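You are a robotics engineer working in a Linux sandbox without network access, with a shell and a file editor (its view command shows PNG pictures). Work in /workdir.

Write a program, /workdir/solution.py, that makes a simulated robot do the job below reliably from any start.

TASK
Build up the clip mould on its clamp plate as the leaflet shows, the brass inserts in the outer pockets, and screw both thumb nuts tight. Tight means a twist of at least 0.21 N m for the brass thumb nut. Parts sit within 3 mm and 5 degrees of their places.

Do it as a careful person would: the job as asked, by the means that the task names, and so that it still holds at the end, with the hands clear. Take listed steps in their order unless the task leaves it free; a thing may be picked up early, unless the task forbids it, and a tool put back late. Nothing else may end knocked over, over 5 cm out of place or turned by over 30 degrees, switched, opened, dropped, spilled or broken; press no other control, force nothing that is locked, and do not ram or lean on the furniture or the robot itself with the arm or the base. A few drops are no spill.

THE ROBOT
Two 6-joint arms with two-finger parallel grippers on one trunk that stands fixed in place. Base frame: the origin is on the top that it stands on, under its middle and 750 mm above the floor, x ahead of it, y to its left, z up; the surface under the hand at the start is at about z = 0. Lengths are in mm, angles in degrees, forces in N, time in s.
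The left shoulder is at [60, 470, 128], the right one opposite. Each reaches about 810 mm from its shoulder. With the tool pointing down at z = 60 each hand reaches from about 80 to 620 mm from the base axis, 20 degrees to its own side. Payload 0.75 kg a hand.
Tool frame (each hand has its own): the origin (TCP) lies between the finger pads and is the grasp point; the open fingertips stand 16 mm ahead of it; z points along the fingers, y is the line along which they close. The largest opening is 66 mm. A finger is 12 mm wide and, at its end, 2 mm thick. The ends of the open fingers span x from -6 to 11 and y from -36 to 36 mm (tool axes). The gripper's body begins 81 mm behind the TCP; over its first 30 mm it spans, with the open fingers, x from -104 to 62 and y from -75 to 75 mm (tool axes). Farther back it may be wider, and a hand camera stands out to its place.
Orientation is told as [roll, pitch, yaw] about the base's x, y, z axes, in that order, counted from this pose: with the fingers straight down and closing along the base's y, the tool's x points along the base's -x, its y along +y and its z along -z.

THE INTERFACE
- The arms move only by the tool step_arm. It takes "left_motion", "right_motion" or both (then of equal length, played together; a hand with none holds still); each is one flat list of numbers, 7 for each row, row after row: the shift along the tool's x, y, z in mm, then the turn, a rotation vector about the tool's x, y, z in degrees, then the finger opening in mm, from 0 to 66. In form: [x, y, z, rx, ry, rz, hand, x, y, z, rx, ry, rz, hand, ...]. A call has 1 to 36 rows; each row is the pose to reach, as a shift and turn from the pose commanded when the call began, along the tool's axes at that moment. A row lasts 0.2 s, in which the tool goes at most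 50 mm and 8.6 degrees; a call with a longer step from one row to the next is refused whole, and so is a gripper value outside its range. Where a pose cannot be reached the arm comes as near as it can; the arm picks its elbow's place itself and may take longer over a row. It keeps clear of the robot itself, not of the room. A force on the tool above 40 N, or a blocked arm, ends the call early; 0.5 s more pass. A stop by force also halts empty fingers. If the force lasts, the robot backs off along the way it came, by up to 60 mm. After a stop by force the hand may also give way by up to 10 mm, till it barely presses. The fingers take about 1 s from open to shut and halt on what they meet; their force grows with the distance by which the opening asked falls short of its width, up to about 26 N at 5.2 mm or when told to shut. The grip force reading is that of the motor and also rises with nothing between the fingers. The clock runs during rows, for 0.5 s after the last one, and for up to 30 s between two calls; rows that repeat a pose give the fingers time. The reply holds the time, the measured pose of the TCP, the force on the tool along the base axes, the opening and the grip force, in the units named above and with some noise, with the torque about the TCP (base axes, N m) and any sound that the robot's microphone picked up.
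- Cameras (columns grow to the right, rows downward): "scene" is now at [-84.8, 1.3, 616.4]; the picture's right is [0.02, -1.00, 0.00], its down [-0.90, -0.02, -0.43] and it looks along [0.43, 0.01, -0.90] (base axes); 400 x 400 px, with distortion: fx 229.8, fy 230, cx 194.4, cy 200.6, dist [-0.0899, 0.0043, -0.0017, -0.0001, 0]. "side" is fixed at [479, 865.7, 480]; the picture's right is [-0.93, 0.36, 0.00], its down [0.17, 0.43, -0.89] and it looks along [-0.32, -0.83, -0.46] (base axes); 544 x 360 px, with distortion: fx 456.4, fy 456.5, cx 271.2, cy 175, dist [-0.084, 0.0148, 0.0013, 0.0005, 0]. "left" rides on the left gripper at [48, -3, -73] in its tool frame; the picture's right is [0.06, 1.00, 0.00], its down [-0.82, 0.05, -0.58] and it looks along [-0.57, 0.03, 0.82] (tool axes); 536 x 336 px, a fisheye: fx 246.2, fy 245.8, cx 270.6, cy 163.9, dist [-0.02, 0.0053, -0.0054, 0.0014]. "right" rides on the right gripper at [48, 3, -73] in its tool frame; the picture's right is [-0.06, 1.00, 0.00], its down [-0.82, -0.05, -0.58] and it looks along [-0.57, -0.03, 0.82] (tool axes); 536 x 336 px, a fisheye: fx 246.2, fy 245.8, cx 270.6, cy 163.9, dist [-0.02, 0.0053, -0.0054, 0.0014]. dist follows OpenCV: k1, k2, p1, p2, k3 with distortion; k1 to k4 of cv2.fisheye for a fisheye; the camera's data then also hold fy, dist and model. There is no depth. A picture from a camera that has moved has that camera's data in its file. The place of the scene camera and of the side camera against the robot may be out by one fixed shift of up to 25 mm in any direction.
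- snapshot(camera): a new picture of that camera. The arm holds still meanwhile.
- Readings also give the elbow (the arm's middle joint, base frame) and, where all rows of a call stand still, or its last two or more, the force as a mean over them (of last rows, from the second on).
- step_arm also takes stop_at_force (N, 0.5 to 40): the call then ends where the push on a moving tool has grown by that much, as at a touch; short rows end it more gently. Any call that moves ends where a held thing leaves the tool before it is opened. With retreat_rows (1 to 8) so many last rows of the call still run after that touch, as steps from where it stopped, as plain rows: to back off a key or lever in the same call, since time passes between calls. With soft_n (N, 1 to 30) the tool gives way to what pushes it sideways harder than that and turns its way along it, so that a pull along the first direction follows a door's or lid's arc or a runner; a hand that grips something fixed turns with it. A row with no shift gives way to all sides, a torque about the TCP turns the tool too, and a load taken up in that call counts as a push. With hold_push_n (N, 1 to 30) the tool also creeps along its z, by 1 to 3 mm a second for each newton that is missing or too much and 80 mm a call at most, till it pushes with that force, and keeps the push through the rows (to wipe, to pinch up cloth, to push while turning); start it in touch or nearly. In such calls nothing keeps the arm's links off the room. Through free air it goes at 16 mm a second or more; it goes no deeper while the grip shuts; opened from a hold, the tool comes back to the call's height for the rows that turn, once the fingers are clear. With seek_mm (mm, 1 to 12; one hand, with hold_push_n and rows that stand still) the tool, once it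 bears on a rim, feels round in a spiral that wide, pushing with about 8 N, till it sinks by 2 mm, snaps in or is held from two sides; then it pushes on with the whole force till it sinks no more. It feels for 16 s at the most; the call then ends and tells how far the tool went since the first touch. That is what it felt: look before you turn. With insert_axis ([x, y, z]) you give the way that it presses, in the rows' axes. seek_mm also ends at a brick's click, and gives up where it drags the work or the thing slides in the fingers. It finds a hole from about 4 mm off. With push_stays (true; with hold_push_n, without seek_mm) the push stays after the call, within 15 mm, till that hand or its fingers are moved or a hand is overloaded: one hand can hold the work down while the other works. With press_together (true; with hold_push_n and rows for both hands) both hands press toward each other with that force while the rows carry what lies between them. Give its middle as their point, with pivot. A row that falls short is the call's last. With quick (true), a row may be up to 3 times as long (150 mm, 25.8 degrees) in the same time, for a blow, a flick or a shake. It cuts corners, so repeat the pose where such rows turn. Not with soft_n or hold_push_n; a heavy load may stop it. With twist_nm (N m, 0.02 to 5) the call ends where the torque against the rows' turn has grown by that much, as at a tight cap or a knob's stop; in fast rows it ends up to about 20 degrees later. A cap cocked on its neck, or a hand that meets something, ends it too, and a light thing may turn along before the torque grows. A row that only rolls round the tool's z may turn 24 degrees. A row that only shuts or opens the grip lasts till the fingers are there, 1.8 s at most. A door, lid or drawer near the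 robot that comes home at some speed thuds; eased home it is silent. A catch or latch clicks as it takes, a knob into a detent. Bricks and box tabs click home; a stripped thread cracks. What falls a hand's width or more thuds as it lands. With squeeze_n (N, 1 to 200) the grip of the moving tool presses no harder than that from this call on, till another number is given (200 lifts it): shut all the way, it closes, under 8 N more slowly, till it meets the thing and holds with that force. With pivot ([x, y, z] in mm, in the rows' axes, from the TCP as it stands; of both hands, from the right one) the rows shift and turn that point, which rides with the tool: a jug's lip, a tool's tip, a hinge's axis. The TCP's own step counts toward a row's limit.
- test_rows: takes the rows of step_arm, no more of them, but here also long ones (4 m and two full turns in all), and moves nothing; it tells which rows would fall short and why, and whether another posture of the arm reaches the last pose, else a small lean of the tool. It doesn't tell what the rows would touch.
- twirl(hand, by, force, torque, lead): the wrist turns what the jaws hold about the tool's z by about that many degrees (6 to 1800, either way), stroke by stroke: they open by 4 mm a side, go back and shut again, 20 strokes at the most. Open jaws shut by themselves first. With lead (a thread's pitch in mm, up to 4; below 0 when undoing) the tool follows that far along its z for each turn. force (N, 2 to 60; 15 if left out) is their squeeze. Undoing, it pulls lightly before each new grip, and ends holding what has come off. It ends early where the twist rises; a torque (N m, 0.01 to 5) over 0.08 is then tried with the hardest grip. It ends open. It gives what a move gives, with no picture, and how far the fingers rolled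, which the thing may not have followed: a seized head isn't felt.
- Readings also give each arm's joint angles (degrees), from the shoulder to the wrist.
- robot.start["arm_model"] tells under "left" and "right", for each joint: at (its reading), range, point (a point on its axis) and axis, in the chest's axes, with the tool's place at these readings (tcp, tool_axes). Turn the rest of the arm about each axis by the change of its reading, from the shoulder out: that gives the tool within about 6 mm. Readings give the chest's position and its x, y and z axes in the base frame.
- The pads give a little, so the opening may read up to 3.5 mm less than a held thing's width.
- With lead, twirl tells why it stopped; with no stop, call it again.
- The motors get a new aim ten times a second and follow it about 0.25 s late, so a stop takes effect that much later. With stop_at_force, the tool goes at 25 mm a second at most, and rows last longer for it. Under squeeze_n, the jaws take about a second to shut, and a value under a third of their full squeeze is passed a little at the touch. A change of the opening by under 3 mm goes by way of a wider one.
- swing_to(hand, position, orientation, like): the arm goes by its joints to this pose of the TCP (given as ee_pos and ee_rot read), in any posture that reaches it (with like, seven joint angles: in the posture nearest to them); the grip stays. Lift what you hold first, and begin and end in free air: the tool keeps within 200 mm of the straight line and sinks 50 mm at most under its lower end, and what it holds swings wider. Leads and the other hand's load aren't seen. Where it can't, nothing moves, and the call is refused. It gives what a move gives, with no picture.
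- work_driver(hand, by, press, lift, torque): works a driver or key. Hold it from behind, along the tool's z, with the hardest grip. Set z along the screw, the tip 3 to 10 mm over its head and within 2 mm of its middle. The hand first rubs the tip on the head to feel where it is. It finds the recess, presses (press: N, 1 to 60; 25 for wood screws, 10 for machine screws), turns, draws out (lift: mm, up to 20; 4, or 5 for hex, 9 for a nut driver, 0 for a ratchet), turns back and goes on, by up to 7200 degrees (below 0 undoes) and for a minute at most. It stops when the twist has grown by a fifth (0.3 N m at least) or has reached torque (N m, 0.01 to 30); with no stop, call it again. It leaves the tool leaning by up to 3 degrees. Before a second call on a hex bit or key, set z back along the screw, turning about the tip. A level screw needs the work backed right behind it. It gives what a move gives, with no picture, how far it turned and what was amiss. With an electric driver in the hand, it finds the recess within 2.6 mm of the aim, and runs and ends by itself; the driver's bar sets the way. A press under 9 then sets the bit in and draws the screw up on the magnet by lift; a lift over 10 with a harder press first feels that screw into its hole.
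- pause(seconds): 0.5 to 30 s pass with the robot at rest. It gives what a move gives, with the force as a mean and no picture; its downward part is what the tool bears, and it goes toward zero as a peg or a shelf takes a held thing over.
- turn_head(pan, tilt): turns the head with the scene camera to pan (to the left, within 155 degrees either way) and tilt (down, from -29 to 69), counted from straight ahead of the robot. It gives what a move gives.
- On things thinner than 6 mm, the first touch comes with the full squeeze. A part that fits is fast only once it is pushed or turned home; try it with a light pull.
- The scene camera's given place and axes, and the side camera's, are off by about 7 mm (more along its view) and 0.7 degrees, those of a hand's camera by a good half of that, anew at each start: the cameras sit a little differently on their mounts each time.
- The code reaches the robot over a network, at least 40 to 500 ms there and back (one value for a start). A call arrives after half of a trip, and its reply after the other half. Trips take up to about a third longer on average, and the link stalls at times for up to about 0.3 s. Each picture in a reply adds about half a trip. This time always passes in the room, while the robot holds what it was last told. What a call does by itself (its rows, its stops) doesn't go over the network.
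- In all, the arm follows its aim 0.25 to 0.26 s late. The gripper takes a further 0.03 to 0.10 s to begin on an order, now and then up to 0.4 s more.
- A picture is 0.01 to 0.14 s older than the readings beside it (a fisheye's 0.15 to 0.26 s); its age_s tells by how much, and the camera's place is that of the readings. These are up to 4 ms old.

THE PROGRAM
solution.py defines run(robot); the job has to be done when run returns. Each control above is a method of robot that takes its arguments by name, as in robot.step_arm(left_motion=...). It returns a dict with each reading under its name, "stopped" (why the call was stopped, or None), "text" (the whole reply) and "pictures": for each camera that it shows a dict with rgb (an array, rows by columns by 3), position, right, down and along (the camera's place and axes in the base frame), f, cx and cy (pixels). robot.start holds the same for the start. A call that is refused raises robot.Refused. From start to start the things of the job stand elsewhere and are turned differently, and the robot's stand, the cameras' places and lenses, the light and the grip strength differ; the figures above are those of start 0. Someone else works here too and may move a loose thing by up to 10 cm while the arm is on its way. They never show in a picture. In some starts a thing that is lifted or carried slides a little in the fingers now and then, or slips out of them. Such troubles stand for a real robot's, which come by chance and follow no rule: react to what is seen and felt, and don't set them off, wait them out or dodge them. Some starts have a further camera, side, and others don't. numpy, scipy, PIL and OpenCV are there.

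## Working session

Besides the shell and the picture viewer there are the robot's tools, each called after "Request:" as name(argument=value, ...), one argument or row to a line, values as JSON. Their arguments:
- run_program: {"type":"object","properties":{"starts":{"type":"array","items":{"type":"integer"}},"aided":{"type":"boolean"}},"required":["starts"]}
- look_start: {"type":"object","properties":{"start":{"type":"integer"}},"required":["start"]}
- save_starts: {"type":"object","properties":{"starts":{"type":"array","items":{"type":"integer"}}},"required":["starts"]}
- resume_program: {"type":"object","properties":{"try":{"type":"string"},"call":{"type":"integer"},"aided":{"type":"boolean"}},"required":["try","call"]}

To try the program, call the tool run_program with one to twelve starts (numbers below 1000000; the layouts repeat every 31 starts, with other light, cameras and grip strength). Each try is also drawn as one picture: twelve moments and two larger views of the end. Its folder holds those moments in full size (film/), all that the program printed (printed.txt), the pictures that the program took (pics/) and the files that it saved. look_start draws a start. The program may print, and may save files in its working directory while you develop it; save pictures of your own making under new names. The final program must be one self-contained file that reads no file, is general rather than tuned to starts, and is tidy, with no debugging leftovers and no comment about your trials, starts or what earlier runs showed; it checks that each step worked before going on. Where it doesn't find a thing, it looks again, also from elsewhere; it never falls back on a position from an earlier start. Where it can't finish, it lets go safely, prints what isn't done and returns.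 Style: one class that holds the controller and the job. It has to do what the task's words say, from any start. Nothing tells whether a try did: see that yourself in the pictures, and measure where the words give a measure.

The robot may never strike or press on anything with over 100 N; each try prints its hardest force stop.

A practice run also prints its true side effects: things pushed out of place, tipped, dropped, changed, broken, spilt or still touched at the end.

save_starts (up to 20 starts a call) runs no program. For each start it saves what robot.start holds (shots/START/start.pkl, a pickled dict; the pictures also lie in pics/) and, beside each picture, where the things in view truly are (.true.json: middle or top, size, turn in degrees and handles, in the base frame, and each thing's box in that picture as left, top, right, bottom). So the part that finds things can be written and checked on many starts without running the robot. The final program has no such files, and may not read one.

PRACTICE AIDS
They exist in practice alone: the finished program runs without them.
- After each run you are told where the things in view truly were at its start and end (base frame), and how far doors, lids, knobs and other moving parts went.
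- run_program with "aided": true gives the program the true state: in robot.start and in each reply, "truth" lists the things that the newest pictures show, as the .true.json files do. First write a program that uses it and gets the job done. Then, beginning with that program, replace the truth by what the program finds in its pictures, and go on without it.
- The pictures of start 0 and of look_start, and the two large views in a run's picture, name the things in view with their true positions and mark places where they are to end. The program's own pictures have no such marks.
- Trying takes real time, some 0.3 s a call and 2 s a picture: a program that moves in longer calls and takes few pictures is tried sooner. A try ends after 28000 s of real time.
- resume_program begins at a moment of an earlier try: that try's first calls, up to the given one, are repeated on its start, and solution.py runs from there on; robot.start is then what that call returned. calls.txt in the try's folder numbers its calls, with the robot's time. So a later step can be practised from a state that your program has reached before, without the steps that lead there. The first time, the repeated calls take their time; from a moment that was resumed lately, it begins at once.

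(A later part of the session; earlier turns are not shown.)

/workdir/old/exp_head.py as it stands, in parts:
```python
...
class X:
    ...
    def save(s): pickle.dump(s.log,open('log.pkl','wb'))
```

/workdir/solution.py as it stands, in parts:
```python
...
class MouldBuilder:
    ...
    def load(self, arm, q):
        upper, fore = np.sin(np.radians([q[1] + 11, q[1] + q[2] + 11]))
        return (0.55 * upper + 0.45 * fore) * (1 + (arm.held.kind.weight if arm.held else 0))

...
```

```bash
cd /workdir && sed -n 1577,1664p solution.py && sed -n 1796,1959p solution.py && cat runs/035_start112/pics/729_left.json && python - <<'E'
import glob
from PIL import Image, ImageDraw
ds=sorted(glob.glob('runs/035_*'))
W,H=536,336
M=Image.new('RGB',(W*3,H*4))
for i,d in enumerate(ds):
    f=sorted(glob.glob(d+'/pics/*_left.png')+glob.glob(d+'/pics/*_right.png'),key=lambda p:int(p.split('/')[-1].split('_')[0]))[-1]
    im=Image.open(f).convert('RGB'); ImageDraw.Draw(im).text((5,5),d[9:]+' '+f.split('/')[-1],fill=(255,255,0))
    M.paste(im,(i%3*W,i//3*H))
M.save('/tmp/end035.png')
E
```

```text
    def fetch(self, part):
        """Takes a loose part of a kind."""
        for thing in self.loose(part):
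            self.look_at(thing.T[:2, 3], lambda: all(other.distance < DOUBTFUL or apart(other.T, thing.T) > 26
                                                     for other in self.loose(part)))
        if not self.loose(part):
            self.seek(part)
        if not self.loose(part):
            raise LookupError("it is nowhere to be seen")
        plan = self.plan(part, self.loose(part))
        thing = plan.thing

        def grasp():
            return thing.T @ upright(0, 0, 0, plan.turn) @ thing.stance.rest @ plan.grip.T

        for first_look in (True, False):
            arm, turned = plan.arm, grasp()[:3, :3]
            self.use(arm)
            arm.jaws = plan.grip.opening
            thing.misses.append((arm.name, grasp()))
            self.travel(arm, self.aiming_at(arm, grasp(), max(135, top_of(thing) + 35)))
            view = self.sight_thing(arm, thing, 9)
            thing.misses.pop()
            if first_look:
                self.take_in(view, thing)
                plan = self.plan(part, [thing])
            if plan.arm is arm and np.allclose(turned, grasp()[:3, :3], atol=0.3):
                break
        arm.jaws = plan.grip.opening
        thing.misses.append((arm.name, grasp()))
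        clear = top_of(thing) + (-20 if part is EJECTOR else 8) - moved(grasp(), (0, 0, TIP_Z))[2]
        self.move(arm, lifted(grasp(), clear), hold=3)
        self.sight_thing(arm, thing, 3 * thing.perched)
        self.settle(arm, leaned(arm.chain, lifted(grasp(), clear), LONGEST_REACH), (0, 0, TIP_Z), (2, 5, 1.5))
        self.move(arm, lifted(grasp(), 0.5), 10)
        self.settle(arm, leaned(arm.chain, grasp(), LONGEST_REACH), (0, 0, TIP_Z), (1.3, 1.2, 1.2))
        off = twist(inverse(self.tool(arm)) @ grasp()) * (1, 0, 1, 0, 1, 0)
        self.forget(thing)
        self.set_jaws(arm, 0, squeeze_n=200)
        if abs(arm.opening + 1.5 - plan.grip.width) > 4:
            self.note_loss(part, thing.T)
            self.set_jaws(arm, plan.grip.opening)
            raise RuntimeError("the fingers have missed it")
        T = inverse(arm.mount) @ pose(off[:3], off[3:]) @ inverse(plan.grip.T)
        arm.held = Record(kind=part, width=plan.grip.width, opening=arm.opening, seat=plan.seat,
                          T=T, first=T, share=0.8, seen=False, mishaps=0, taken_at=self.tool(arm))
        self.move(arm, lifted(grasp(), 25), 10, hold=3)
        self.check_held(arm, self.look(arm))

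    def holds(self, arm):
        return bool(arm.held) and arm.opening > 2.5

    def check_held(self, arm, view):
        if not self.holds(arm):
            raise RuntimeError("it has slipped out")
        self.sight_held(arm, view)
        if not arm.held.seen or abs(arm.opening - arm.held.opening) > 2.25:
            raise RuntimeError("it is not between the fingers as it should be")

    # ------------------------------------------------------------ putting a part in

    def carrying(self, arm, place):
        """The tool's pose that puts the held part at place."""
        return place @ inverse(self.mount(arm) @ arm.held.T)

    def offset(self, arm, seat):
        """Where the held part is, as seen from its seat."""
        return twist(inverse(seat) @ self.camera(arm) @ arm.held.T)

    def deliver(self, arm):
        """Seats the held part, or sets it down for a hand or a grip that suits the seat better."""
        part, seat = arm.held.kind, arm.held.seat
        if arm.held.mishaps > 3:
            self.put_back(arm)
            return
        grip = Record(T=self.carrying(arm, pose()), width=arm.held.width)
        (cost, turn), taker = self.seating(arm, part, grip, seat), self.best_seating(part, seat)
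        if cost > taker.cost + RELAY + 2 or arm.held.mishaps > 1:
            self.set_down(arm, [(taker.arm, taker.grip)])
            return
        for _ in range(2):
            if self.fit_part(arm, seat, turn):
                felt_in = arm.held.seen
                self.release(arm)
                self.inspect(arm, part, seat, felt_in)
                return
        raise RuntimeError("it does not go in")

    def tick_off(self, part, seat):
        self.open_seats[part.name].remove(seat)
        if part is not NUT:
            self.built = self.built + shifted(part.items, seat)
            self.mould = model(self.built)

    def recover(self, arm, part):
        """Gets the hand up and clear after a mishap, and looks whether a part that it lost fell into its seat."""
        if arm.held:
            arm.held.mishaps += 1
            self.set_jaws(arm, 0)
            if not self.holds(arm):
                self.note_loss(part, self.tool(arm))
                self.gone_missing.add(part.name)
                arm.held = None
                self.set_jaws(arm, part.size[:2].max() + 10)
        here = self.tool(arm)
        self.rise(arm)
        for seat in list(self.open_seats[part.name]):
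            if not arm.held and apart(here, self.place(MOULD) @ pose(seat)) < 30:
                self.inspect(arm, part, seat)

    def persist(self, step, recover, tries):
        """Repeats a step till it tells of success, and recovers from each mishap before it goes on."""
        mishap = None
        for _ in range(tries):
            try:
                if mishap:
                    mishap = None
                    recover()
                if step():
                    return
            except (RuntimeError, self.robot.Refused) as error:
                mishap = error
        raise RuntimeError(mishap or "it would not work")

    def add(self, part):
        """Puts one more part of a kind into the mould."""
        seats = self.open_seats[part.name]
        wanted = len(seats)

        def step():
            if len(seats) == wanted:
                if not self.arm.held:
                    self.fetch(part)
                self.deliver(self.arm)
            return len(seats) < wanted

        self.persist(step, lambda: self.recover(self.arm, part), 22)

    # ------------------------------------------------------------ the nuts

    def nut_pose(self, nut):
        return self.place(MOULD) @ pose((nut.x, 0, nut.z))

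    def nut_grip(self, arm, nut):
        return upright(*moved(self.nut_pose(nut), (0, 0, NUT.tips + TIP_Z)), yaw_of(self.tool(arm)) + 180) @ DOWN

    def over_nut(self, arm, nut):
        """Rolls the open hand back over a nut, measures how high that stands, and centres on it."""
        self.roll(arm, -160 + arm.side * arm.q[5])
        view = self.look(arm)
        self.sight_mould(arm, view, [(NUT.shape, self.nut_pose(nut))])
        found = locate(view, NUT.shape, inverse(view.T) @ self.nut_pose(nut), (0.5, 0.5, 3, 1, 1, 0.01))
        if found.share > 0.5:
            nut.z = (view.T @ found.T)[2, 3]
        self.settle(arm, self.nut_grip(arm, nut), (0, 0, 10), (1, 1.5, 1), 4)

    def tighten(self, arm):
        """Turns a nut that is almost down in small steps; tells whether it has become tight."""
        twists = [0.0, 0.0]
        while (-arm.side * arm.q[5] < 155 and np.mean(twists[-2:]) < TIGHT and twists[-1] < TIGHT + 0.08
               and sum(t > 0.15 for t in twists) < 24):
            twists.append(self.roll(arm, 9 if len(twists) > 4 and max(twists[-2:]) < 0.12 else 3))
        self.roll(arm, arm.side * (arm.aim[5] - arm.q[5]))
        return np.sort(twists)[-2:].mean() > TIGHT - 0.05 or max(twists) > TIGHT + 0.08

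    def screw_down(self, nut):
        """Runs a nut down its stud stroke by stroke, slowly near the end; tells whether it has got tight."""
        stud = self.nut_pose(nut)[:2, 3]
        arm = self.nearest_arm(stud)
        self.use(arm)
        arm.jaws = 40.0
        above = self.viewpoint(arm, stud, TRAVEL_Z, 0)
        above[:2, 3] = stud
        self.travel(arm, above)
        self.sight_mould(arm, self.look(arm), [(NUT.shape, self.nut_pose(nut))])
        self.move(arm, lifted(self.nut_grip(arm, nut), 2), 10)
        tight, last_stroke = False, nut.strokes + 14
        while not tight and nut.strokes < last_stroke:
            self.over_nut(arm, nut)
            near_end = min(nut.z, THREAD_START - nut.strokes * STROKE / 360 * PITCH) < NUT_SEAT + 2
            nut.strokes += 1
            self.set_jaws(arm, 0, squeeze_n=200 if near_end else 10)
            if nut.z > THREAD_START - 2:
                self.send(arm, [self.bearing_down(arm, 2.0)] * 2)
            if near_end:
                tight = self.tighten(arm)
            else:
                self.roll(arm, STROKE)
            self.relax(arm)
            self.set_jaws(arm, 40)
            nut.z = max(nut.z - STROKE / 360 * PITCH, NUT_SEAT)
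        self.rise(arm)
        return tight and nut.z < NUT_SEAT + 3

    def back_off(self):
        self.set_jaws(self.arm, max(self.arm.jaws, 40))
        self.rise(self.arm)

    # ------------------------------------------------------------ the job

    def explore(self):
        self.find_mould()
        for arm in sorted(self.arms, key=lambda arm: arm is not self.nearest_arm(self.place(MOULD)[:2, 3])):
            self.calibrate(arm)
        self.survey(self.all_found, SURVEY, 290)
        return True

    def assemble(self):
        for part in ORDER:
            while self.open_seats[part.name]:
                self.add(part)
        while self.loose_nuts:
            self.persist(lambda: self.screw_down(self.loose_nuts[0]), self.back_off, 3)
            self.loose_nuts.pop(0)

    def put_away(self):
        """Stands whatever is still in the hand on a free place of the table, or else where it was taken from."""
        arm = self.arm
        if self.holds(arm):
            arm.held.mishaps += 1
            self.put_back(arm) if arm.held.mishaps > 2 else self.set_down(arm, [])
        arm.held = None
        return True

    def clear_hands(self):
        for arm in sorted(self.arms, key=lambda arm: arm is not self.arm):
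            self.arm = arm
            self.park(arm)
        return True

    def attempt(self, step, tries=3):
        self.persist(step, lambda: self.rise(self.arm), tries)

    def work(self):
        """Does the job; where it cannot, it lets go safely and tells what is left."""
        try:
            self.attempt(self.explore)
            self.assemble()
            print("The mould is built up and both thumb nuts are tight.")
        except (RuntimeError, LookupError) as error:
            left = [f"{len(seats)} x {name}" for name, seats in self.open_seats.items() if seats]
            print(f"Gave up: {error}. Not in place: {', '.join(left) or 'nothing'}. "
                  f"Thumb nuts not tight: {len(self.loose_nuts)}.")
        for step in (self.put_away, self.clear_hands):
            try:
                self.attempt(step)
            except RuntimeError as error:
                print(f"The hands may not be clear: {error}.")


def run(robot):
    MouldBuilder(robot).work()
{"position": [277.7, 119.1, 196.0], "right": [-0.9602, -0.2787, -0.0195], "down": [-0.2395, 0.7854, 0.5707], "along": [-0.1437, 0.5526, -0.8209], "f": 246.2, "cx": 270.6, "cy": 163.9, "fy": 245.8, "dist": [-0.02, 0.0053, -0.0054, 0.0014], "model": "fisheye", "age_s": 0.201}
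```

View /tmp/end035.png

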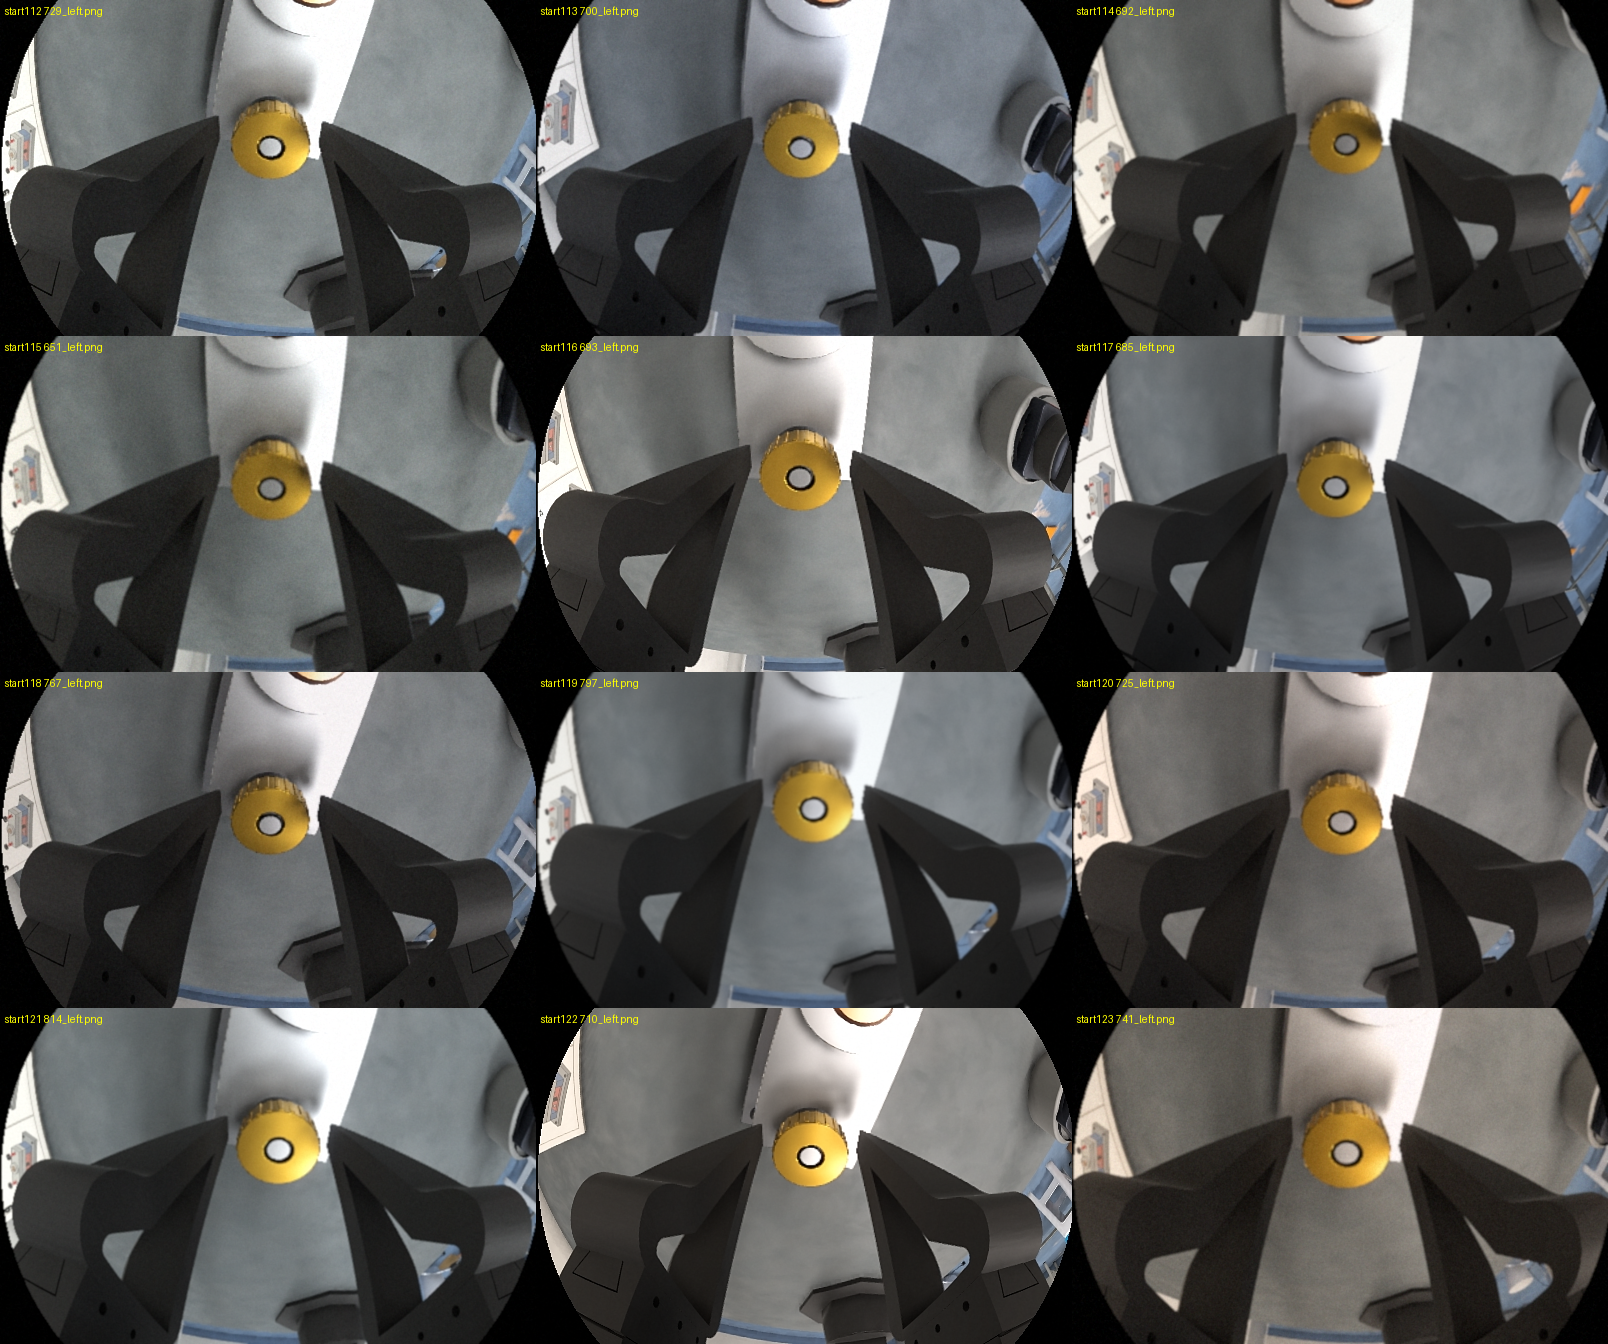

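```bash
cd /workdir && sed -n 1145,1168p solution.py && sed -n 1665,1690p solution.py && sed -n 1724,1795p solution.py && python - <<'E'
import glob,json,numpy as np
for d in sorted(glob.glob('runs/035_*'))[:2]:
    fs=sorted(glob.glob(d+'/pics/*_left.json')+glob.glob(d+'/pics/*_right.json'),key=lambda p:int(p.split('/')[-1].split('_')[0]))
    o=[]
    for f in fs:
        j=json.load(open(f)); s=1 if 'left' in f.split('/')[-1] else -1
        Rc=np.array([j['right'],j['down'],j['along']]).T
        Rt=np.array([[s*.06,1,0],[-.82,s*.05,-.58],[-.57,s*.03,.82]]).T
        p=np.array(j['position'])-Rc@Rt.T@np.array([48,-3*s,-73])
        o.append(f"{f.split('/')[-1][:5]}({p[0]:.0f},{p[1]:.0f},{p[2]:.0f})")
    print(d,' '.join(o))
E
```

```text
    def send(self, arm, aims, **options):
        """Commands a run of joint aims, in as many rows and calls as the limits ask for; slower with a load."""
        rows, last = [], arm.aim
        stride = 46 / (1 + 3 * (arm.held.kind.weight if arm.held else 0))
        for aim in aims:
            step = twist(inverse(forward(arm.chain, last)[0]) @ forward(arm.chain, aim)[0])
            count = int(max(np.linalg.norm(step[:3]) / stride, np.linalg.norm(step[3:]) / 8.2)) + 1
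            rows += [last + (aim - last) * i / count for i in range(1, count + 1)]
            last = aim
        while rows:
            back = inverse(forward(arm.chain, arm.aim)[0])
            motion = []
            while rows and len(motion) < 36 and (not motion or np.linalg.norm(motion[-1][3:6]) < 165):
                arm.aim = rows.pop(0)
                motion.append([*twist(back @ forward(arm.chain, arm.aim)[0]), arm.jaws])
            self.play_rows(arm, motion, **options)

    def play_rows(self, arm, motion, **options):
        self.read(self.robot.step_arm(**{arm.name + "_motion": np.ravel(motion).tolist()}, **options))
        reason = self.reply.get("stopped") or next((key for key in self.reply if "out of reach" in key), None)
        if reason:
            self.lose_command(arm)
            raise RuntimeError(reason)

    def set_down(self, arm, takers):
        """Leaves the held part on the table, as upright as the grip allows."""
        part = arm.held.kind
        stance, rest = landing(part, self.carrying(arm, pose()))
        if stance.quarters and takers:
            takers = [(other, grip) for other in self.arms for grip in grips(stance)
                      if landing(part, grip.T)[0].quarters < stance.quarters]
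        place = self.free_place(arm, stance, rest, takers) @ rest
        self.travel(arm, self.carrying(arm, lifted(place, 70)))
        arm.held.seen, arm.held.opening = True, arm.opening
        self.check_held(arm, self.look(arm))
        self.move(arm, self.carrying(arm, lifted(place, 6)), 12)
        self.settle(arm, leaned(arm.chain, self.carrying(arm, lifted(place, 6)), LONGEST_REACH),
                    (0, 0, TIP_Z), (3, 3, 1))
        self.move(arm, self.carrying(arm, lifted(place, -3)), 3, free=False)
        place = self.camera(arm) @ arm.held.T @ inverse(rest)
        self.release(arm)
        self.things.append(thing_at(stance, place, 250))

    def put_back(self, arm):
        """Returns the held part to where it was taken from."""
        self.travel(arm, lifted(arm.held.taken_at, 60))
        self.move(arm, arm.held.taken_at, 5, free=False)
        self.note_loss(arm.held.kind, arm.held.taken_at)
        self.release(arm)

    def fit_part(self, arm, seat_at, turn):
        """Lines the held part up over its seat and lowers it; lifts it again if it does not get there."""
        part = arm.held.kind

        def seat(z=0.0):
            return lifted(self.place(MOULD) @ upright(*seat_at, turn), z)

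        def observe():
            view = self.look(arm)
            self.check_held(arm, view)
            seen = self.sight_mould(arm, view)
            return seen

        top, hides_mould = part.catches[0] - seat_at[2], part.size[0] > 80
        high = max(top + 15, 70 - seat_at[2])
        hovers = [leaned(arm.chain, self.carrying(arm, seat(high) @ pose((0, side, 0))))
                  for side in ((-100, 100, -75, 75) if hides_mould else (0,))]
        self.travel(arm, min(hovers, key=lambda T: self.effort(arm, T, arm.opening)))
        if not observe():
            self.calibrate(arm, 1)
            self.travel(arm, self.carrying(arm, seat(high)))
        if hides_mould:
            self.move(arm, self.carrying(arm, seat(high)))
        self.move(arm, self.carrying(arm, seat(top + 6)), 8, hold=3)
        observe()
        self.settle(arm, self.carrying(arm, seat(top + 6)), (self.mount(arm) @ arm.held.T)[:3, 3], (0.8, 4, 0.7), 3)
        down = self.lower(arm, seat())
        arm.held.seen = False
        if down:
            view = self.look(arm)
            self.sight_held(arm, view, 0.45 if self.offset(arm, seat())[2] < 1.7 else 1.0)
            if not hides_mould:
                self.sight_mould(arm, view)
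            limit = min(part.catches[-1] - seat_at[2] - 2, part.size[2] / 2, 5) if arm.held.seen else 1.7
            if self.offset(arm, seat())[2] < limit and abs(arm.opening - arm.held.opening) < 2.25:
                return True
        self.relax(arm)
        self.move(arm, lifted(self.tool(arm), top + 12 - self.offset(arm, seat())[2]), 8)
        return False

    def release(self, arm):
        self.relax(arm)
        self.set_jaws(arm, arm.opening + 11)
        arm.held = None
        self.rise(arm)

    def inspect(self, arm, part, seat, felt_in=False):
        """Looks whether a part sits in a seat, and ticks that off; a part that hangs above it goes back on the map."""
        hanging = []
        for z, turn in ((None, 0), (180, 40), (180, -40)):
            if z:
                self.travel(arm, self.viewpoint(arm, moved(self.place(MOULD), seat)[:2], z, turn))
            view = self.look(arm)
            self.sight_mould(arm, view, [(part.shape, self.place(MOULD) @ pose(seat))])
            mould = inverse(view.T) @ self.place(MOULD)
            fits = [locate(view, part.shape, mould @ pose((*seat[:2], level)),
                           (1, 1, 1.5, 1.5, 1.5, 0.01 if part.round else 2), [(self.mould, mould)])
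                    for level in (seat[2], *part.catches)]
            found = max(fits, key=lambda result: result.share - 0.3 * result.rms + 0.05 * (result is fits[0]))
            off = twist(inverse(mould @ pose(seat)) @ found.T)
            if found.share > 0.6 and found.count > 12:
                if np.linalg.norm(off[:3]) < 3 and np.linalg.norm(off[3:]) < 4.5:
                    return self.tick_off(part, seat)
                hanging.append((found.share, *off))
        if len(hanging) > felt_in and max(hanging)[0] > 0.6 + 0.15 * felt_in:
            T = self.place(MOULD) @ pose(seat) @ pose(*np.reshape(max(hanging)[1:], (2, 3)))
            self.things.append(thing_at(part.stances[0], T, 0, perched=True))
        elif felt_in:
            self.tick_off(part, seat)
        else:
            self.note_loss(part, self.place(MOULD) @ pose(seat))

runs/035_start112 000_l(272,229,321) 000_r(346,-76,261) 008_l(256,135,251) 011_l(245,97,190) 014_l(274,111,164) 018_r(244,44,254) 021_r(263,33,190) 023_r(235,47,170) 026_r(299,-174,293) 029_r(297,-463,292) 032_r(131,-224,292) 035_r(399,-305,290) 038_r(297,-26,293) 041_r(299,-323,292) 044_r(269,-223,292) 048_l(298,170,291) 051_l(300,459,289) 054_l(130,219,290) 057_l(131,-32,136) 060_l(131,-33,56) 068_l(131,-34,57) 070_l(266,32,161) 072_l(265,30,151) 081_l(266,31,50) 085_l(266,31,150) 088_l(255,359,138) 090_l(255,357,60) 095_l(254,359,59) 098_l(265,162,163) 100_l(265,164,152) 108_l(266,164,51) 112_l(265,162,150) 115_l(352,271,136) 117_l(351,272,55) 122_l(350,271,46) 124_l(165,93,89) 128_l(265,93,57) 132_l(266,94,36) 136_l(264,92,150) 138_l(39,174,201) 141_l(4,171,250) 143_l(438,238,137) 146_l(436,238,48) 150_l(436,237,53) 152_l(286,102,113) 154_l(287,101,102) 158_l(288,101,53) 162_l(287,100,151) 164_l(41,148,136) 166_l(42,148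,46) 171_l(42,148,53) 173_l(243,100,108) 175_l(244,100,100) 178_l(243,101,53) 183_l(242,99,152) 186_l(359,485,138) 188_l(358,486,43) 194_l(358,487,45) 197_l(165,97,146) 201_l(266,96,137) 210_l(266,97,70) 215_l(264,97,150) 217_l(200,-36,143) 219_l(201,-35,39) 223_l(200,-35,46) 226_l(266,54,114) 228_l(266,55,105) 232_l(265,54,86) 236_l(265,53,150) 239_r(219,-114,135) 242_r(217,-113,40) 246_r(218,-114,52) 248_r(163,-43,98) 257_l(160,-43,144) 259_l(161,-43,40) 263_l(162,-44,46) 265_l(265,137,115) 267_l(265,138,104) 275_l(265,137,86) 279_l(265,135,149) 281_l(166,37,136) 283_l(169,35,42) 290_l(167,37,47) 292_l(265,80,114) 294_l(264,80,105) 299_l(265,80,85) 303_l(265,81,150) 306_r(189,-167,138) 309_r(188,-164,41) 313_r(188,-165,50) 315_r(121,-0,99) 324_l(116,-3,135) 326_l(118,-3,39) 331_l(118,-5,49) 333_l(265,114,115) 335_l(265,114,107) 339_l(265,114,86) 343_l(265,111,152) 346_l(403,73,144) 348_l(403,75,47) 353_l(404,76,45) 355_l(164,98,148) 358_l(264,98,139) 368_l(265,98,91) 372_l(265,96,150) 375_r(48,-217,136) 377_r(45,-215,50) 382_r(45,-214,55) 385_r(121,-1,101) 393_l(121,-5,134) 395_l(121,-6,50) 400_l(120,-5,52) 402_l(267,98,132) 404_l(266,99,123) 409_l(266,98,108) 413_l(266,98,150) 416_r(184,-312,137) 418_r(184,-309,35) 422_r(185,-308,43) 424_r(119,-0,92) 433_l(116,-3,135) 435_l(120,-3,32) 439_l(119,-4,39) 441_l(263,96,136) 443_l(264,96,127) 447_l(266,97,108) 451_l(266,95,151) 453_l(247,107,180) 457_r(363,-165,138) 459_r(364,-163,43) 463_r(365,-165,57) 466_r(265,32,146) 468_r(265,32,137) 473_r(264,32,108) 477_r(264,33,154) 481_r(388,-63,139) 483_r(388,-61,44) 487_r(388,-62,55) 489_r(121,-1,90) 497_l(118,-3,136) 499_l(120,-4,29) 505_l(120,-4,42) 507_l(265,163,144) 509_l(266,164,134) 512_l(268,163,107) 516_l(269,162,152) 519_r(380,-259,137) 521_r(378,-257,44) 525_r(378,-257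,48) 528_r(263,30,151) 531_r(263,31,145) 534_r(265,31,130) 538_r(265,30,173) 540_r(254,-189,138) 542_r(252,-187,43) 547_r(252,-189,49) 549_r(120,1,97) 558_l(118,-2,136) 560_l(119,-5,41) 564_l(118,-4,46) 566_l(267,164,149) 568_l(267,163,140) 572_l(267,163,128) 576_l(267,162,170) 578_l(265,34,170) 581_l(264,34,125) 591_l(265,34,126) 599_l(266,33,125) 609_l(265,34,125) 616_l(265,34,122) 622_l(265,34,122) 630_l(266,33,120) 681_l(265,167,171) 684_l(266,166,128) 692_l(265,165,126) 699_l(266,165,125) 705_l(266,165,125) 713_l(266,165,124) 720_l(266,166,123) 729_l(266,165,123)
runs/035_start113 000_l(349,66,260) 000_r(280,-218,319) 009_r(255,-92,250) 012_r(271,-60,192) 015_r(241,-42,170) 019_l(251,-23,253) 021_l(245,-37,186) 024_l(276,-28,167) 028_l(304,182,291) 031_l(294,469,291) 034_l(137,227,291) 037_l(398,314,290) 040_l(303,31,288) 043_l(297,331,289) 046_l(275,231,291) 050_r(298,-157,295) 053_r(307,-450,293) 056_r(125,-210,294) 059_r(401,-288,292) 062_r(97,-123,137) 065_r(98,-122,60) 069_r(97,-123,61) 072_r(258,-107,165) 074_r(258,-107,155) 082_r(259,-106,53) 086_r(259,-106,154) 090_l(121,43,137) 093_l(120,39,56) 097_l(121,41,55) 099_l(270,17,167) 102_l(269,18,150) 110_l(268,16,49) 115_l(267,15,149) 117_l(245,222,135) 120_l(242,222,56) 125_l(243,222,43) 127_l(169,-50,84) 131_l(268,-50,55) 136_l(268,-50,34) 140_l(268,-50,153) 143_l(358,61,132) 145_l(359,61,47) 151_l(359,59,51) 153_l(244,-48,110) 155_l(245,-47,96) 161_l(246,-48,51) 165_l(245,-48,150) 167_l(201,112,136) 170_l(198,113,48) 175_l(198,114,51) 177_l(127,3,98) 186_r(114,11,140) 189_r(113,14,51) 193_r(112,14,56) 195_r(281,-46,112) 197_r(281,-44,104) 200_r(281,-43,55) 205_r(281,-43,153) 208_l(437,289,135) 211_l(436,289,42) 215_l(434,290,45) 218_l(126,2,89) 227_r(110,13,139) 229_r(110,15,47) 234_r(110,14,48) 236_r(156,-39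,151) 239_r(258,-38,141) 248_r(258,-39,73) 253_r(258,-40,155) 255_r(226,-198,137) 257_r(226,-197,42) 261_r(224,-198,53) 263_r(259,-82,118) 265_r(258,-82,108) 270_r(258,-82,88) 274_r(258,-83,154) 277_r(379,-274,138) 279_r(379,-275,43) 285_r(379,-275,52) 288_r(257,-0,117) 290_r(257,-0,107) 294_r(257,0,89) 298_r(258,1,155) 300_r(379,-188,139) 303_r(377,-189,43) 308_r(377,-187,52) 310_r(257,-57,118) 312_r(257,-59,109) 316_r(258,-58,89) 320_r(257,-58,156) 322_r(57,-186,137) 325_r(62,-186,43) 329_r(62,-186,53) 331_r(256,-24,118) 333_r(257,-24,109) 338_r(258,-23,89) 342_r(258,-23,154) 344_r(405,-55,140) 346_r(408,-54,48) 351_r(406,-54,52) 353_r(155,-43,153) 356_r(258,-42,143) 363_r(258,-41,94) 367_r(258,-42,155) 370_r(522,-447,139) 372_r(526,-447,51) 376_r(526,-446,53) 378_r(259,-40,137) 380_r(260,-39,129) 386_r(260,-40,111) 390_r(260,-41,154) 392_r(365,-380,136) 394_r(366,-381,36) 399_r(366,-381,44) 401_r(258,-44,140) 403_r(258,-43,131) 409_r(258,-41,111) 413_r(258,-42,155) 415_r(465,-356,137) 417_r(465,-357,43) 421_r(465,-357,57) 424_r(257,-107,148) 426_r(258,-107,138) 432_r(260,-107,109) 436_r(260,-106,154) 438_r(454,-251,137) 440_r(453,-252,44) 444_r(454,-251,56) 446_r(253,20,151) 448_r(254,20,136) 451_r(255,21,110) 456_r(256,21,154) 459_r(245,-393,136) 461_r(245,-393,42) 465_r(247,-393,49) 467_r(262,-107,153) 469_r(261,-107,144) 473_r(261,-106,129) 477_r(260,-106,170) 479_r(105,-270,140) 482_r(105,-271,44) 486_r(107,-270,51) 488_r(256,20,163) 490_r(256,21,144) 493_r(257,21,131) 497_r(257,20,172) 499_r(258,-109,172) 502_r(259,-111,131) 512_r(259,-109,129) 519_r(259,-110,128) 527_r(259,-110,128) 535_r(259,-109,124) 543_r(259,-109,125) 550_r(259,-109,123) 602_l(268,21,169) 605_l(268,19,129) 615_l(270,18,125) 624_l(269,18,127) 631_l(269,19,123) 637_l(268,19,123) 645_l(269,19,121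) 651_l(269,18,120) 700_l(269,19,120)
```

```bash
cd /workdir && cat > st10.py <<'E'
import glob,json,sys,numpy as np
for d in sorted(glob.glob(f'runs/{sys.argv[1]}_*')):
    fs=sorted(glob.glob(d+'/pics/*_left.json')+glob.glob(d+'/pics/*_right.json'),key=lambda p:int(p.split('/')[-1].split('_')[0]))
    P=[]
    for f in fs:
        j=json.load(open(f)); nm=f.split('/')[-1]; s=1 if 'left' in nm else -1
        Rc=np.array([j['right'],j['down'],j['along']]).T
        Rt=np.array([[s*.06,1,0],[-.82,s*.05,-.58],[-.57,s*.03,.82]]).T
        P.append((int(nm.split('_')[0]),nm.split('_')[1][0],np.array(j['position'])-Rc@Rt.T@np.array([48,-3*s,-73])))
    last=P[-1][2][:2]
    # the other nut
    other=next(p[2][:2] for p in P[::-1] if np.linalg.norm(p[2][:2]-last)>100 and p[2][2]<135)
    c=(last+other)/2; u=(last-other)/np.linalg.norm(last-other); v=np.array([-u[1],u[0]])
    groups=[]
    for n,a,p in P:
        q=p[:2]-c; mould=abs(q@u)<85 and abs(q@v)<30
        if groups and groups[-1][0][1]==a and np.linalg.norm(groups[-1][-1][2][:2]-p[:2])<14: groups[-1].append((n,a,p,mould))
        else: groups.append([(n,a,p,mould)])
    o=[]
    for g in groups:
        z=[x[2][2] for x in g]
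        if min(z)>195 and not o: continue
        if g[0][3]: k='M'
        elif min(z)<75: k='P'
        elif len(g)==1 and z[0]<112: k='s'
        else: k='v'
        o.append(f"{k}{len(g)}" + (f"@{g[0][0]}" if (k=='P' and len(g)!=3) or (k=='M' and len(g) not in(3,4)) or k=='v' else ''))
    print(d[9:],' '.join(o),'\n')
E
python st10.py 035
```

```text
start112 M1@11 M1@14 M1@18 M1@21 v1@23 v1@26 v1@29 v1@32 v1@35 v1@38 v1@41 v1@44 v1@48 v1@51 v1@54 P3 M4 P3 M4 P3 s1 M3 v1@138 v1@141 P3 M4 P3 M4 P3 v1@197 M3 P3 M4 P3 s1 P3 M4 P3 M4 P3 s1 P3 M4 P3 v1@355 M3 P3 s1 P3 M4 P3 s1 P3 M4 M1@453 P3 M4 P3 s1 P3 M4 P3 M4 P3 s1 P3 M4 M8@578 M8@681 

start113 M1@12 M1@15 M1@19 M1@21 M1@24 v1@28 v1@31 v1@34 v1@37 v1@40 v1@43 v1@46 v1@50 v1@53 v1@56 v1@59 P3 M4 P3 M4 P3 s1 M3 P3 M4 P3 s1 P3 M4 P3 s1 P3 v1@236 M3 P3 M4 P3 M4 P3 M4 P3 M4 P3 v1@353 M3 P3 M4 P3 M4 P3 M4 P3 M4 P3 M4 P3 M4 M8@499 M9@602 

start114 M1@11 M1@14 M1@18 M1@21 M1@24 v1@27 v1@30 v1@33 v1@36 v1@39 v1@42 v1@45 v1@49 v1@52 v1@55 P3 M4 P3 M4 P3 s1 M3 v1@146 P3 M4 P3 M4 P3 v1@205 M3 P2@227 P3 M4 v1@257 P3 M4 P3 M4 P3 M4 P3 v1@345 M3 P3 M4 P4@386 M4 P3 M4 P3 s1 P3 M4 P3 M4 P3 s1 P3 M4 M8@543 M8@643 

start115 M1@12 M1@15 M1@19 M1@22 M1@25 v1@29 v1@32 v1@35 v1@38 v1@41 v1@44 v1@47 v1@51 v1@54 v1@57 v1@60 v1@63 v1@66 P3 M4 P3 M4 P3 s1 M3 P3 M4 P4@173 M4 P3 v1@212 M3 P3 M4 P3 M4 P3 M4 P3 M4 P3 v1@337 M3 P3 M4 P3 M4 P3 M4 P3 s1 P3 M4 P3 M4 P3 M4 M8@502 M8@600 

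start116 M1@12 M1@15 M1@19 M1@22 M1@25 v1@29 v1@32 v1@35 v1@38 v1@41 v1@44 v1@47 v1@51 v1@54 v1@57 v1@60 v1@63 v1@66 v1@68 P3 M4 P3 s1 P3 M4 P3 s1 s1 P3 s1 M3 P3 M4 P3 M4 P3 v1@262 M3 P3 M4 P3 M4 P3 M4 P3 M4 P3 v1@386 M3 P3 M4 P3 M4 P3 M4 P3 M4 P3 M4 P3 M4 M9@538 M8@648 

start117 M1@12 M1@15 M1@19 M1@22 M1@25 v1@29 v1@32 v1@35 v1@38 v1@41 v1@44 v1@47 v1@51 v1@54 v1@57 v1@60 P3 M4 P3 s1 P3 M4 P3 s1 M3 P3 M4 P3 M4 P3 v1@230 M3 P3 M4 P3 M4 P3 M4 P3 M4 P3 v1@349 M3 P3 M4 P3 M4 M1@412 P3 M4 P3 s1 P3 M4 P3 M4 P3 s1 P3 M4 M8@535 M8@637 

start118 M1@10 M1@14 M1@18 M1@21 v1@23 v1@26 v1@29 v1@32 v1@35 v1@38 v1@41 v1@44 v1@48 v1@52 v1@55 v1@58 P2@61 P3 M4 P3 M4 P3 s1 M3 P3 M4 P3 M4 P3 v1@202 M3 P3 M4 P3 s1 P3 M4 P3 s1 P3 M4 P3 s1 P3 M4 P3 v1@387 M3 P3 M4 P3 M4 P3 M4 P3 s1 P3 M4 P3 M4 P3 s1 P3 M4 M8@575 M9@675 

start119 M1@11 M1@14 M1@18 M1@21 M1@24 v1@27 v1@30 v1@33 v1@36 v1@39 v1@42 v1@45 v1@49 v1@52 v1@55 P3 M4 P3 s1 P3 M4 P3 s1 M3 v1@165 P3 M4 P3 M4 P3 v1@226 M3 P3 M4 P3 M4 P3 M4 P3 s1 P3 v1@352 v1@354 v1@356 P2@359 v1@366 v1@368 v1@370 v1@374 P3 M4 P3 v1@423 M3 P3 M4 P3 M4 M1@489 P3 M4 P3 s1 P3 M4 P3 M4 P3 s1 P3 M4 M8@621 M8@714 

start120 M1@12 M1@15 M1@19 M1@21 M1@25 v1@29 v1@32 v1@35 v1@38 v1@41 v1@44 v1@47 v1@51 v1@54 v1@57 v1@60 P3 M4 P3 v1@106 P3 s1 P2@127 v1@134 v1@137 v1@141 P3 s1 P3 M4 P3 s1 M3 P3 M4 P3 M4 P3 v1@270 M3 P3 M4 P3 M4 P3 M4 P3 M4 P3 v1@393 M3 P4@411 M4 P3 M4 M1@455 P3 M4 P3 s1 P3 M4 P3 M4 P3 M4 M9@567 M8@677 

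start121 M1@11 M1@14 M1@18 M1@21 M1@24 v1@27 v1@30 v1@33 v1@36 M1@39 v1@42 v1@45 v1@49 v1@52 v1@55 v1@58 M1@61 v1@63 P3 M4 P3 M4 P3 v1@148 v1@151 P3 s1 M2@167 s1 M2@177 s1 P3 s1 M3 P3 M4 P3 M4 P3 v1@281 M3 P3 M4 P3 M4 P3 M4 P3 M4 P3 v1@414 M3 P3 M4 P3 M4 P3 M4 P3 s1 P3 M4 P3 M4 P3 s1 P3 M4 M9@595 M8@720 

start122 M1@11 M1@14 M1@18 M1@21 M1@24 v1@26 v1@30 v1@33 v1@36 M1@39 v1@42 v1@45 v1@49 v1@52 v1@55 P3 M4 P3 M4 P3 s1 M3 P3 M4 P3 M4 P3 v1@195 M3 P3 M4 P3 s1 P3 M4 P3 M4 P3 s1 P3 M4 P3 v1@354 M3 P3 M4 P3 M4 M1@422 M1@424 P3 M4 P3 s1 P3 M4 P3 M4 P3 s1 P3 M4 M9@550 M8@657 

start123 M1@14 M1@18 M1@21 M1@24 v1@27 v1@30 v1@33 v1@36 v1@39 v1@42 v1@45 v1@49 v1@52 v1@55 v1@58 M1@61 P3 M4 P2@95 v1@102 P3 M4 P3 s1 M3 v1@163 P3 M4 P3 M4 P3 v1@218 M3 P3 M4 P3 M4 P3 M4 P3 M4 P3 v1@352 M3 P3 v1@382 v1@384 P2@386 s1 P3 s1 P3 M4 P3 M4 P3 M4 P3 s1 P3 M4 P3 M4 P3 s1 P3 M4 M8@592 M8@692 
```

```bash
cd /workdir && python - <<'E'
import glob
from PIL import Image, ImageDraw
def strip(spec,out):
    W,H=322,202
    rows=[]
    for st,a,b in spec:
        fs=sorted(glob.glob(f'runs/035_start{st}/pics/*_left.png')+glob.glob(f'runs/035_start{st}/pics/*_right.png'),key=lambda p:int(p.split('/')[-1].split('_')[0]))
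        fs=[f for f in fs if a<=int(f.split('/')[-1].split('_')[0])<=b]
        for i in range(0,len(fs),6): rows.append((st,fs[i:i+6]))
    M=Image.new('RGB',(W*6,H*len(rows)))
    for r,(st,fs) in enumerate(rows):
        for c,f in enumerate(fs):
            im=Image.open(f).convert('RGB').resize((W,H),Image.LANCZOS); ImageDraw.Draw(im).text((5,5),f"{st} {f.split('/')[-1]}",fill=(255,255,0))
            M.paste(im,(c*W,r*H))
    M.save(out); print(M.size)
strip([(114,227,250),(118,61,82),(119,340,386),(116,135,185)],'/tmp/sl_a.png')
strip([(120,93,152),(121,135,200),(123,95,112),(123,370,425)],'/tmp/sl_b.png')
E
```

```text
(1932, 1818)
(1932, 2020)
```

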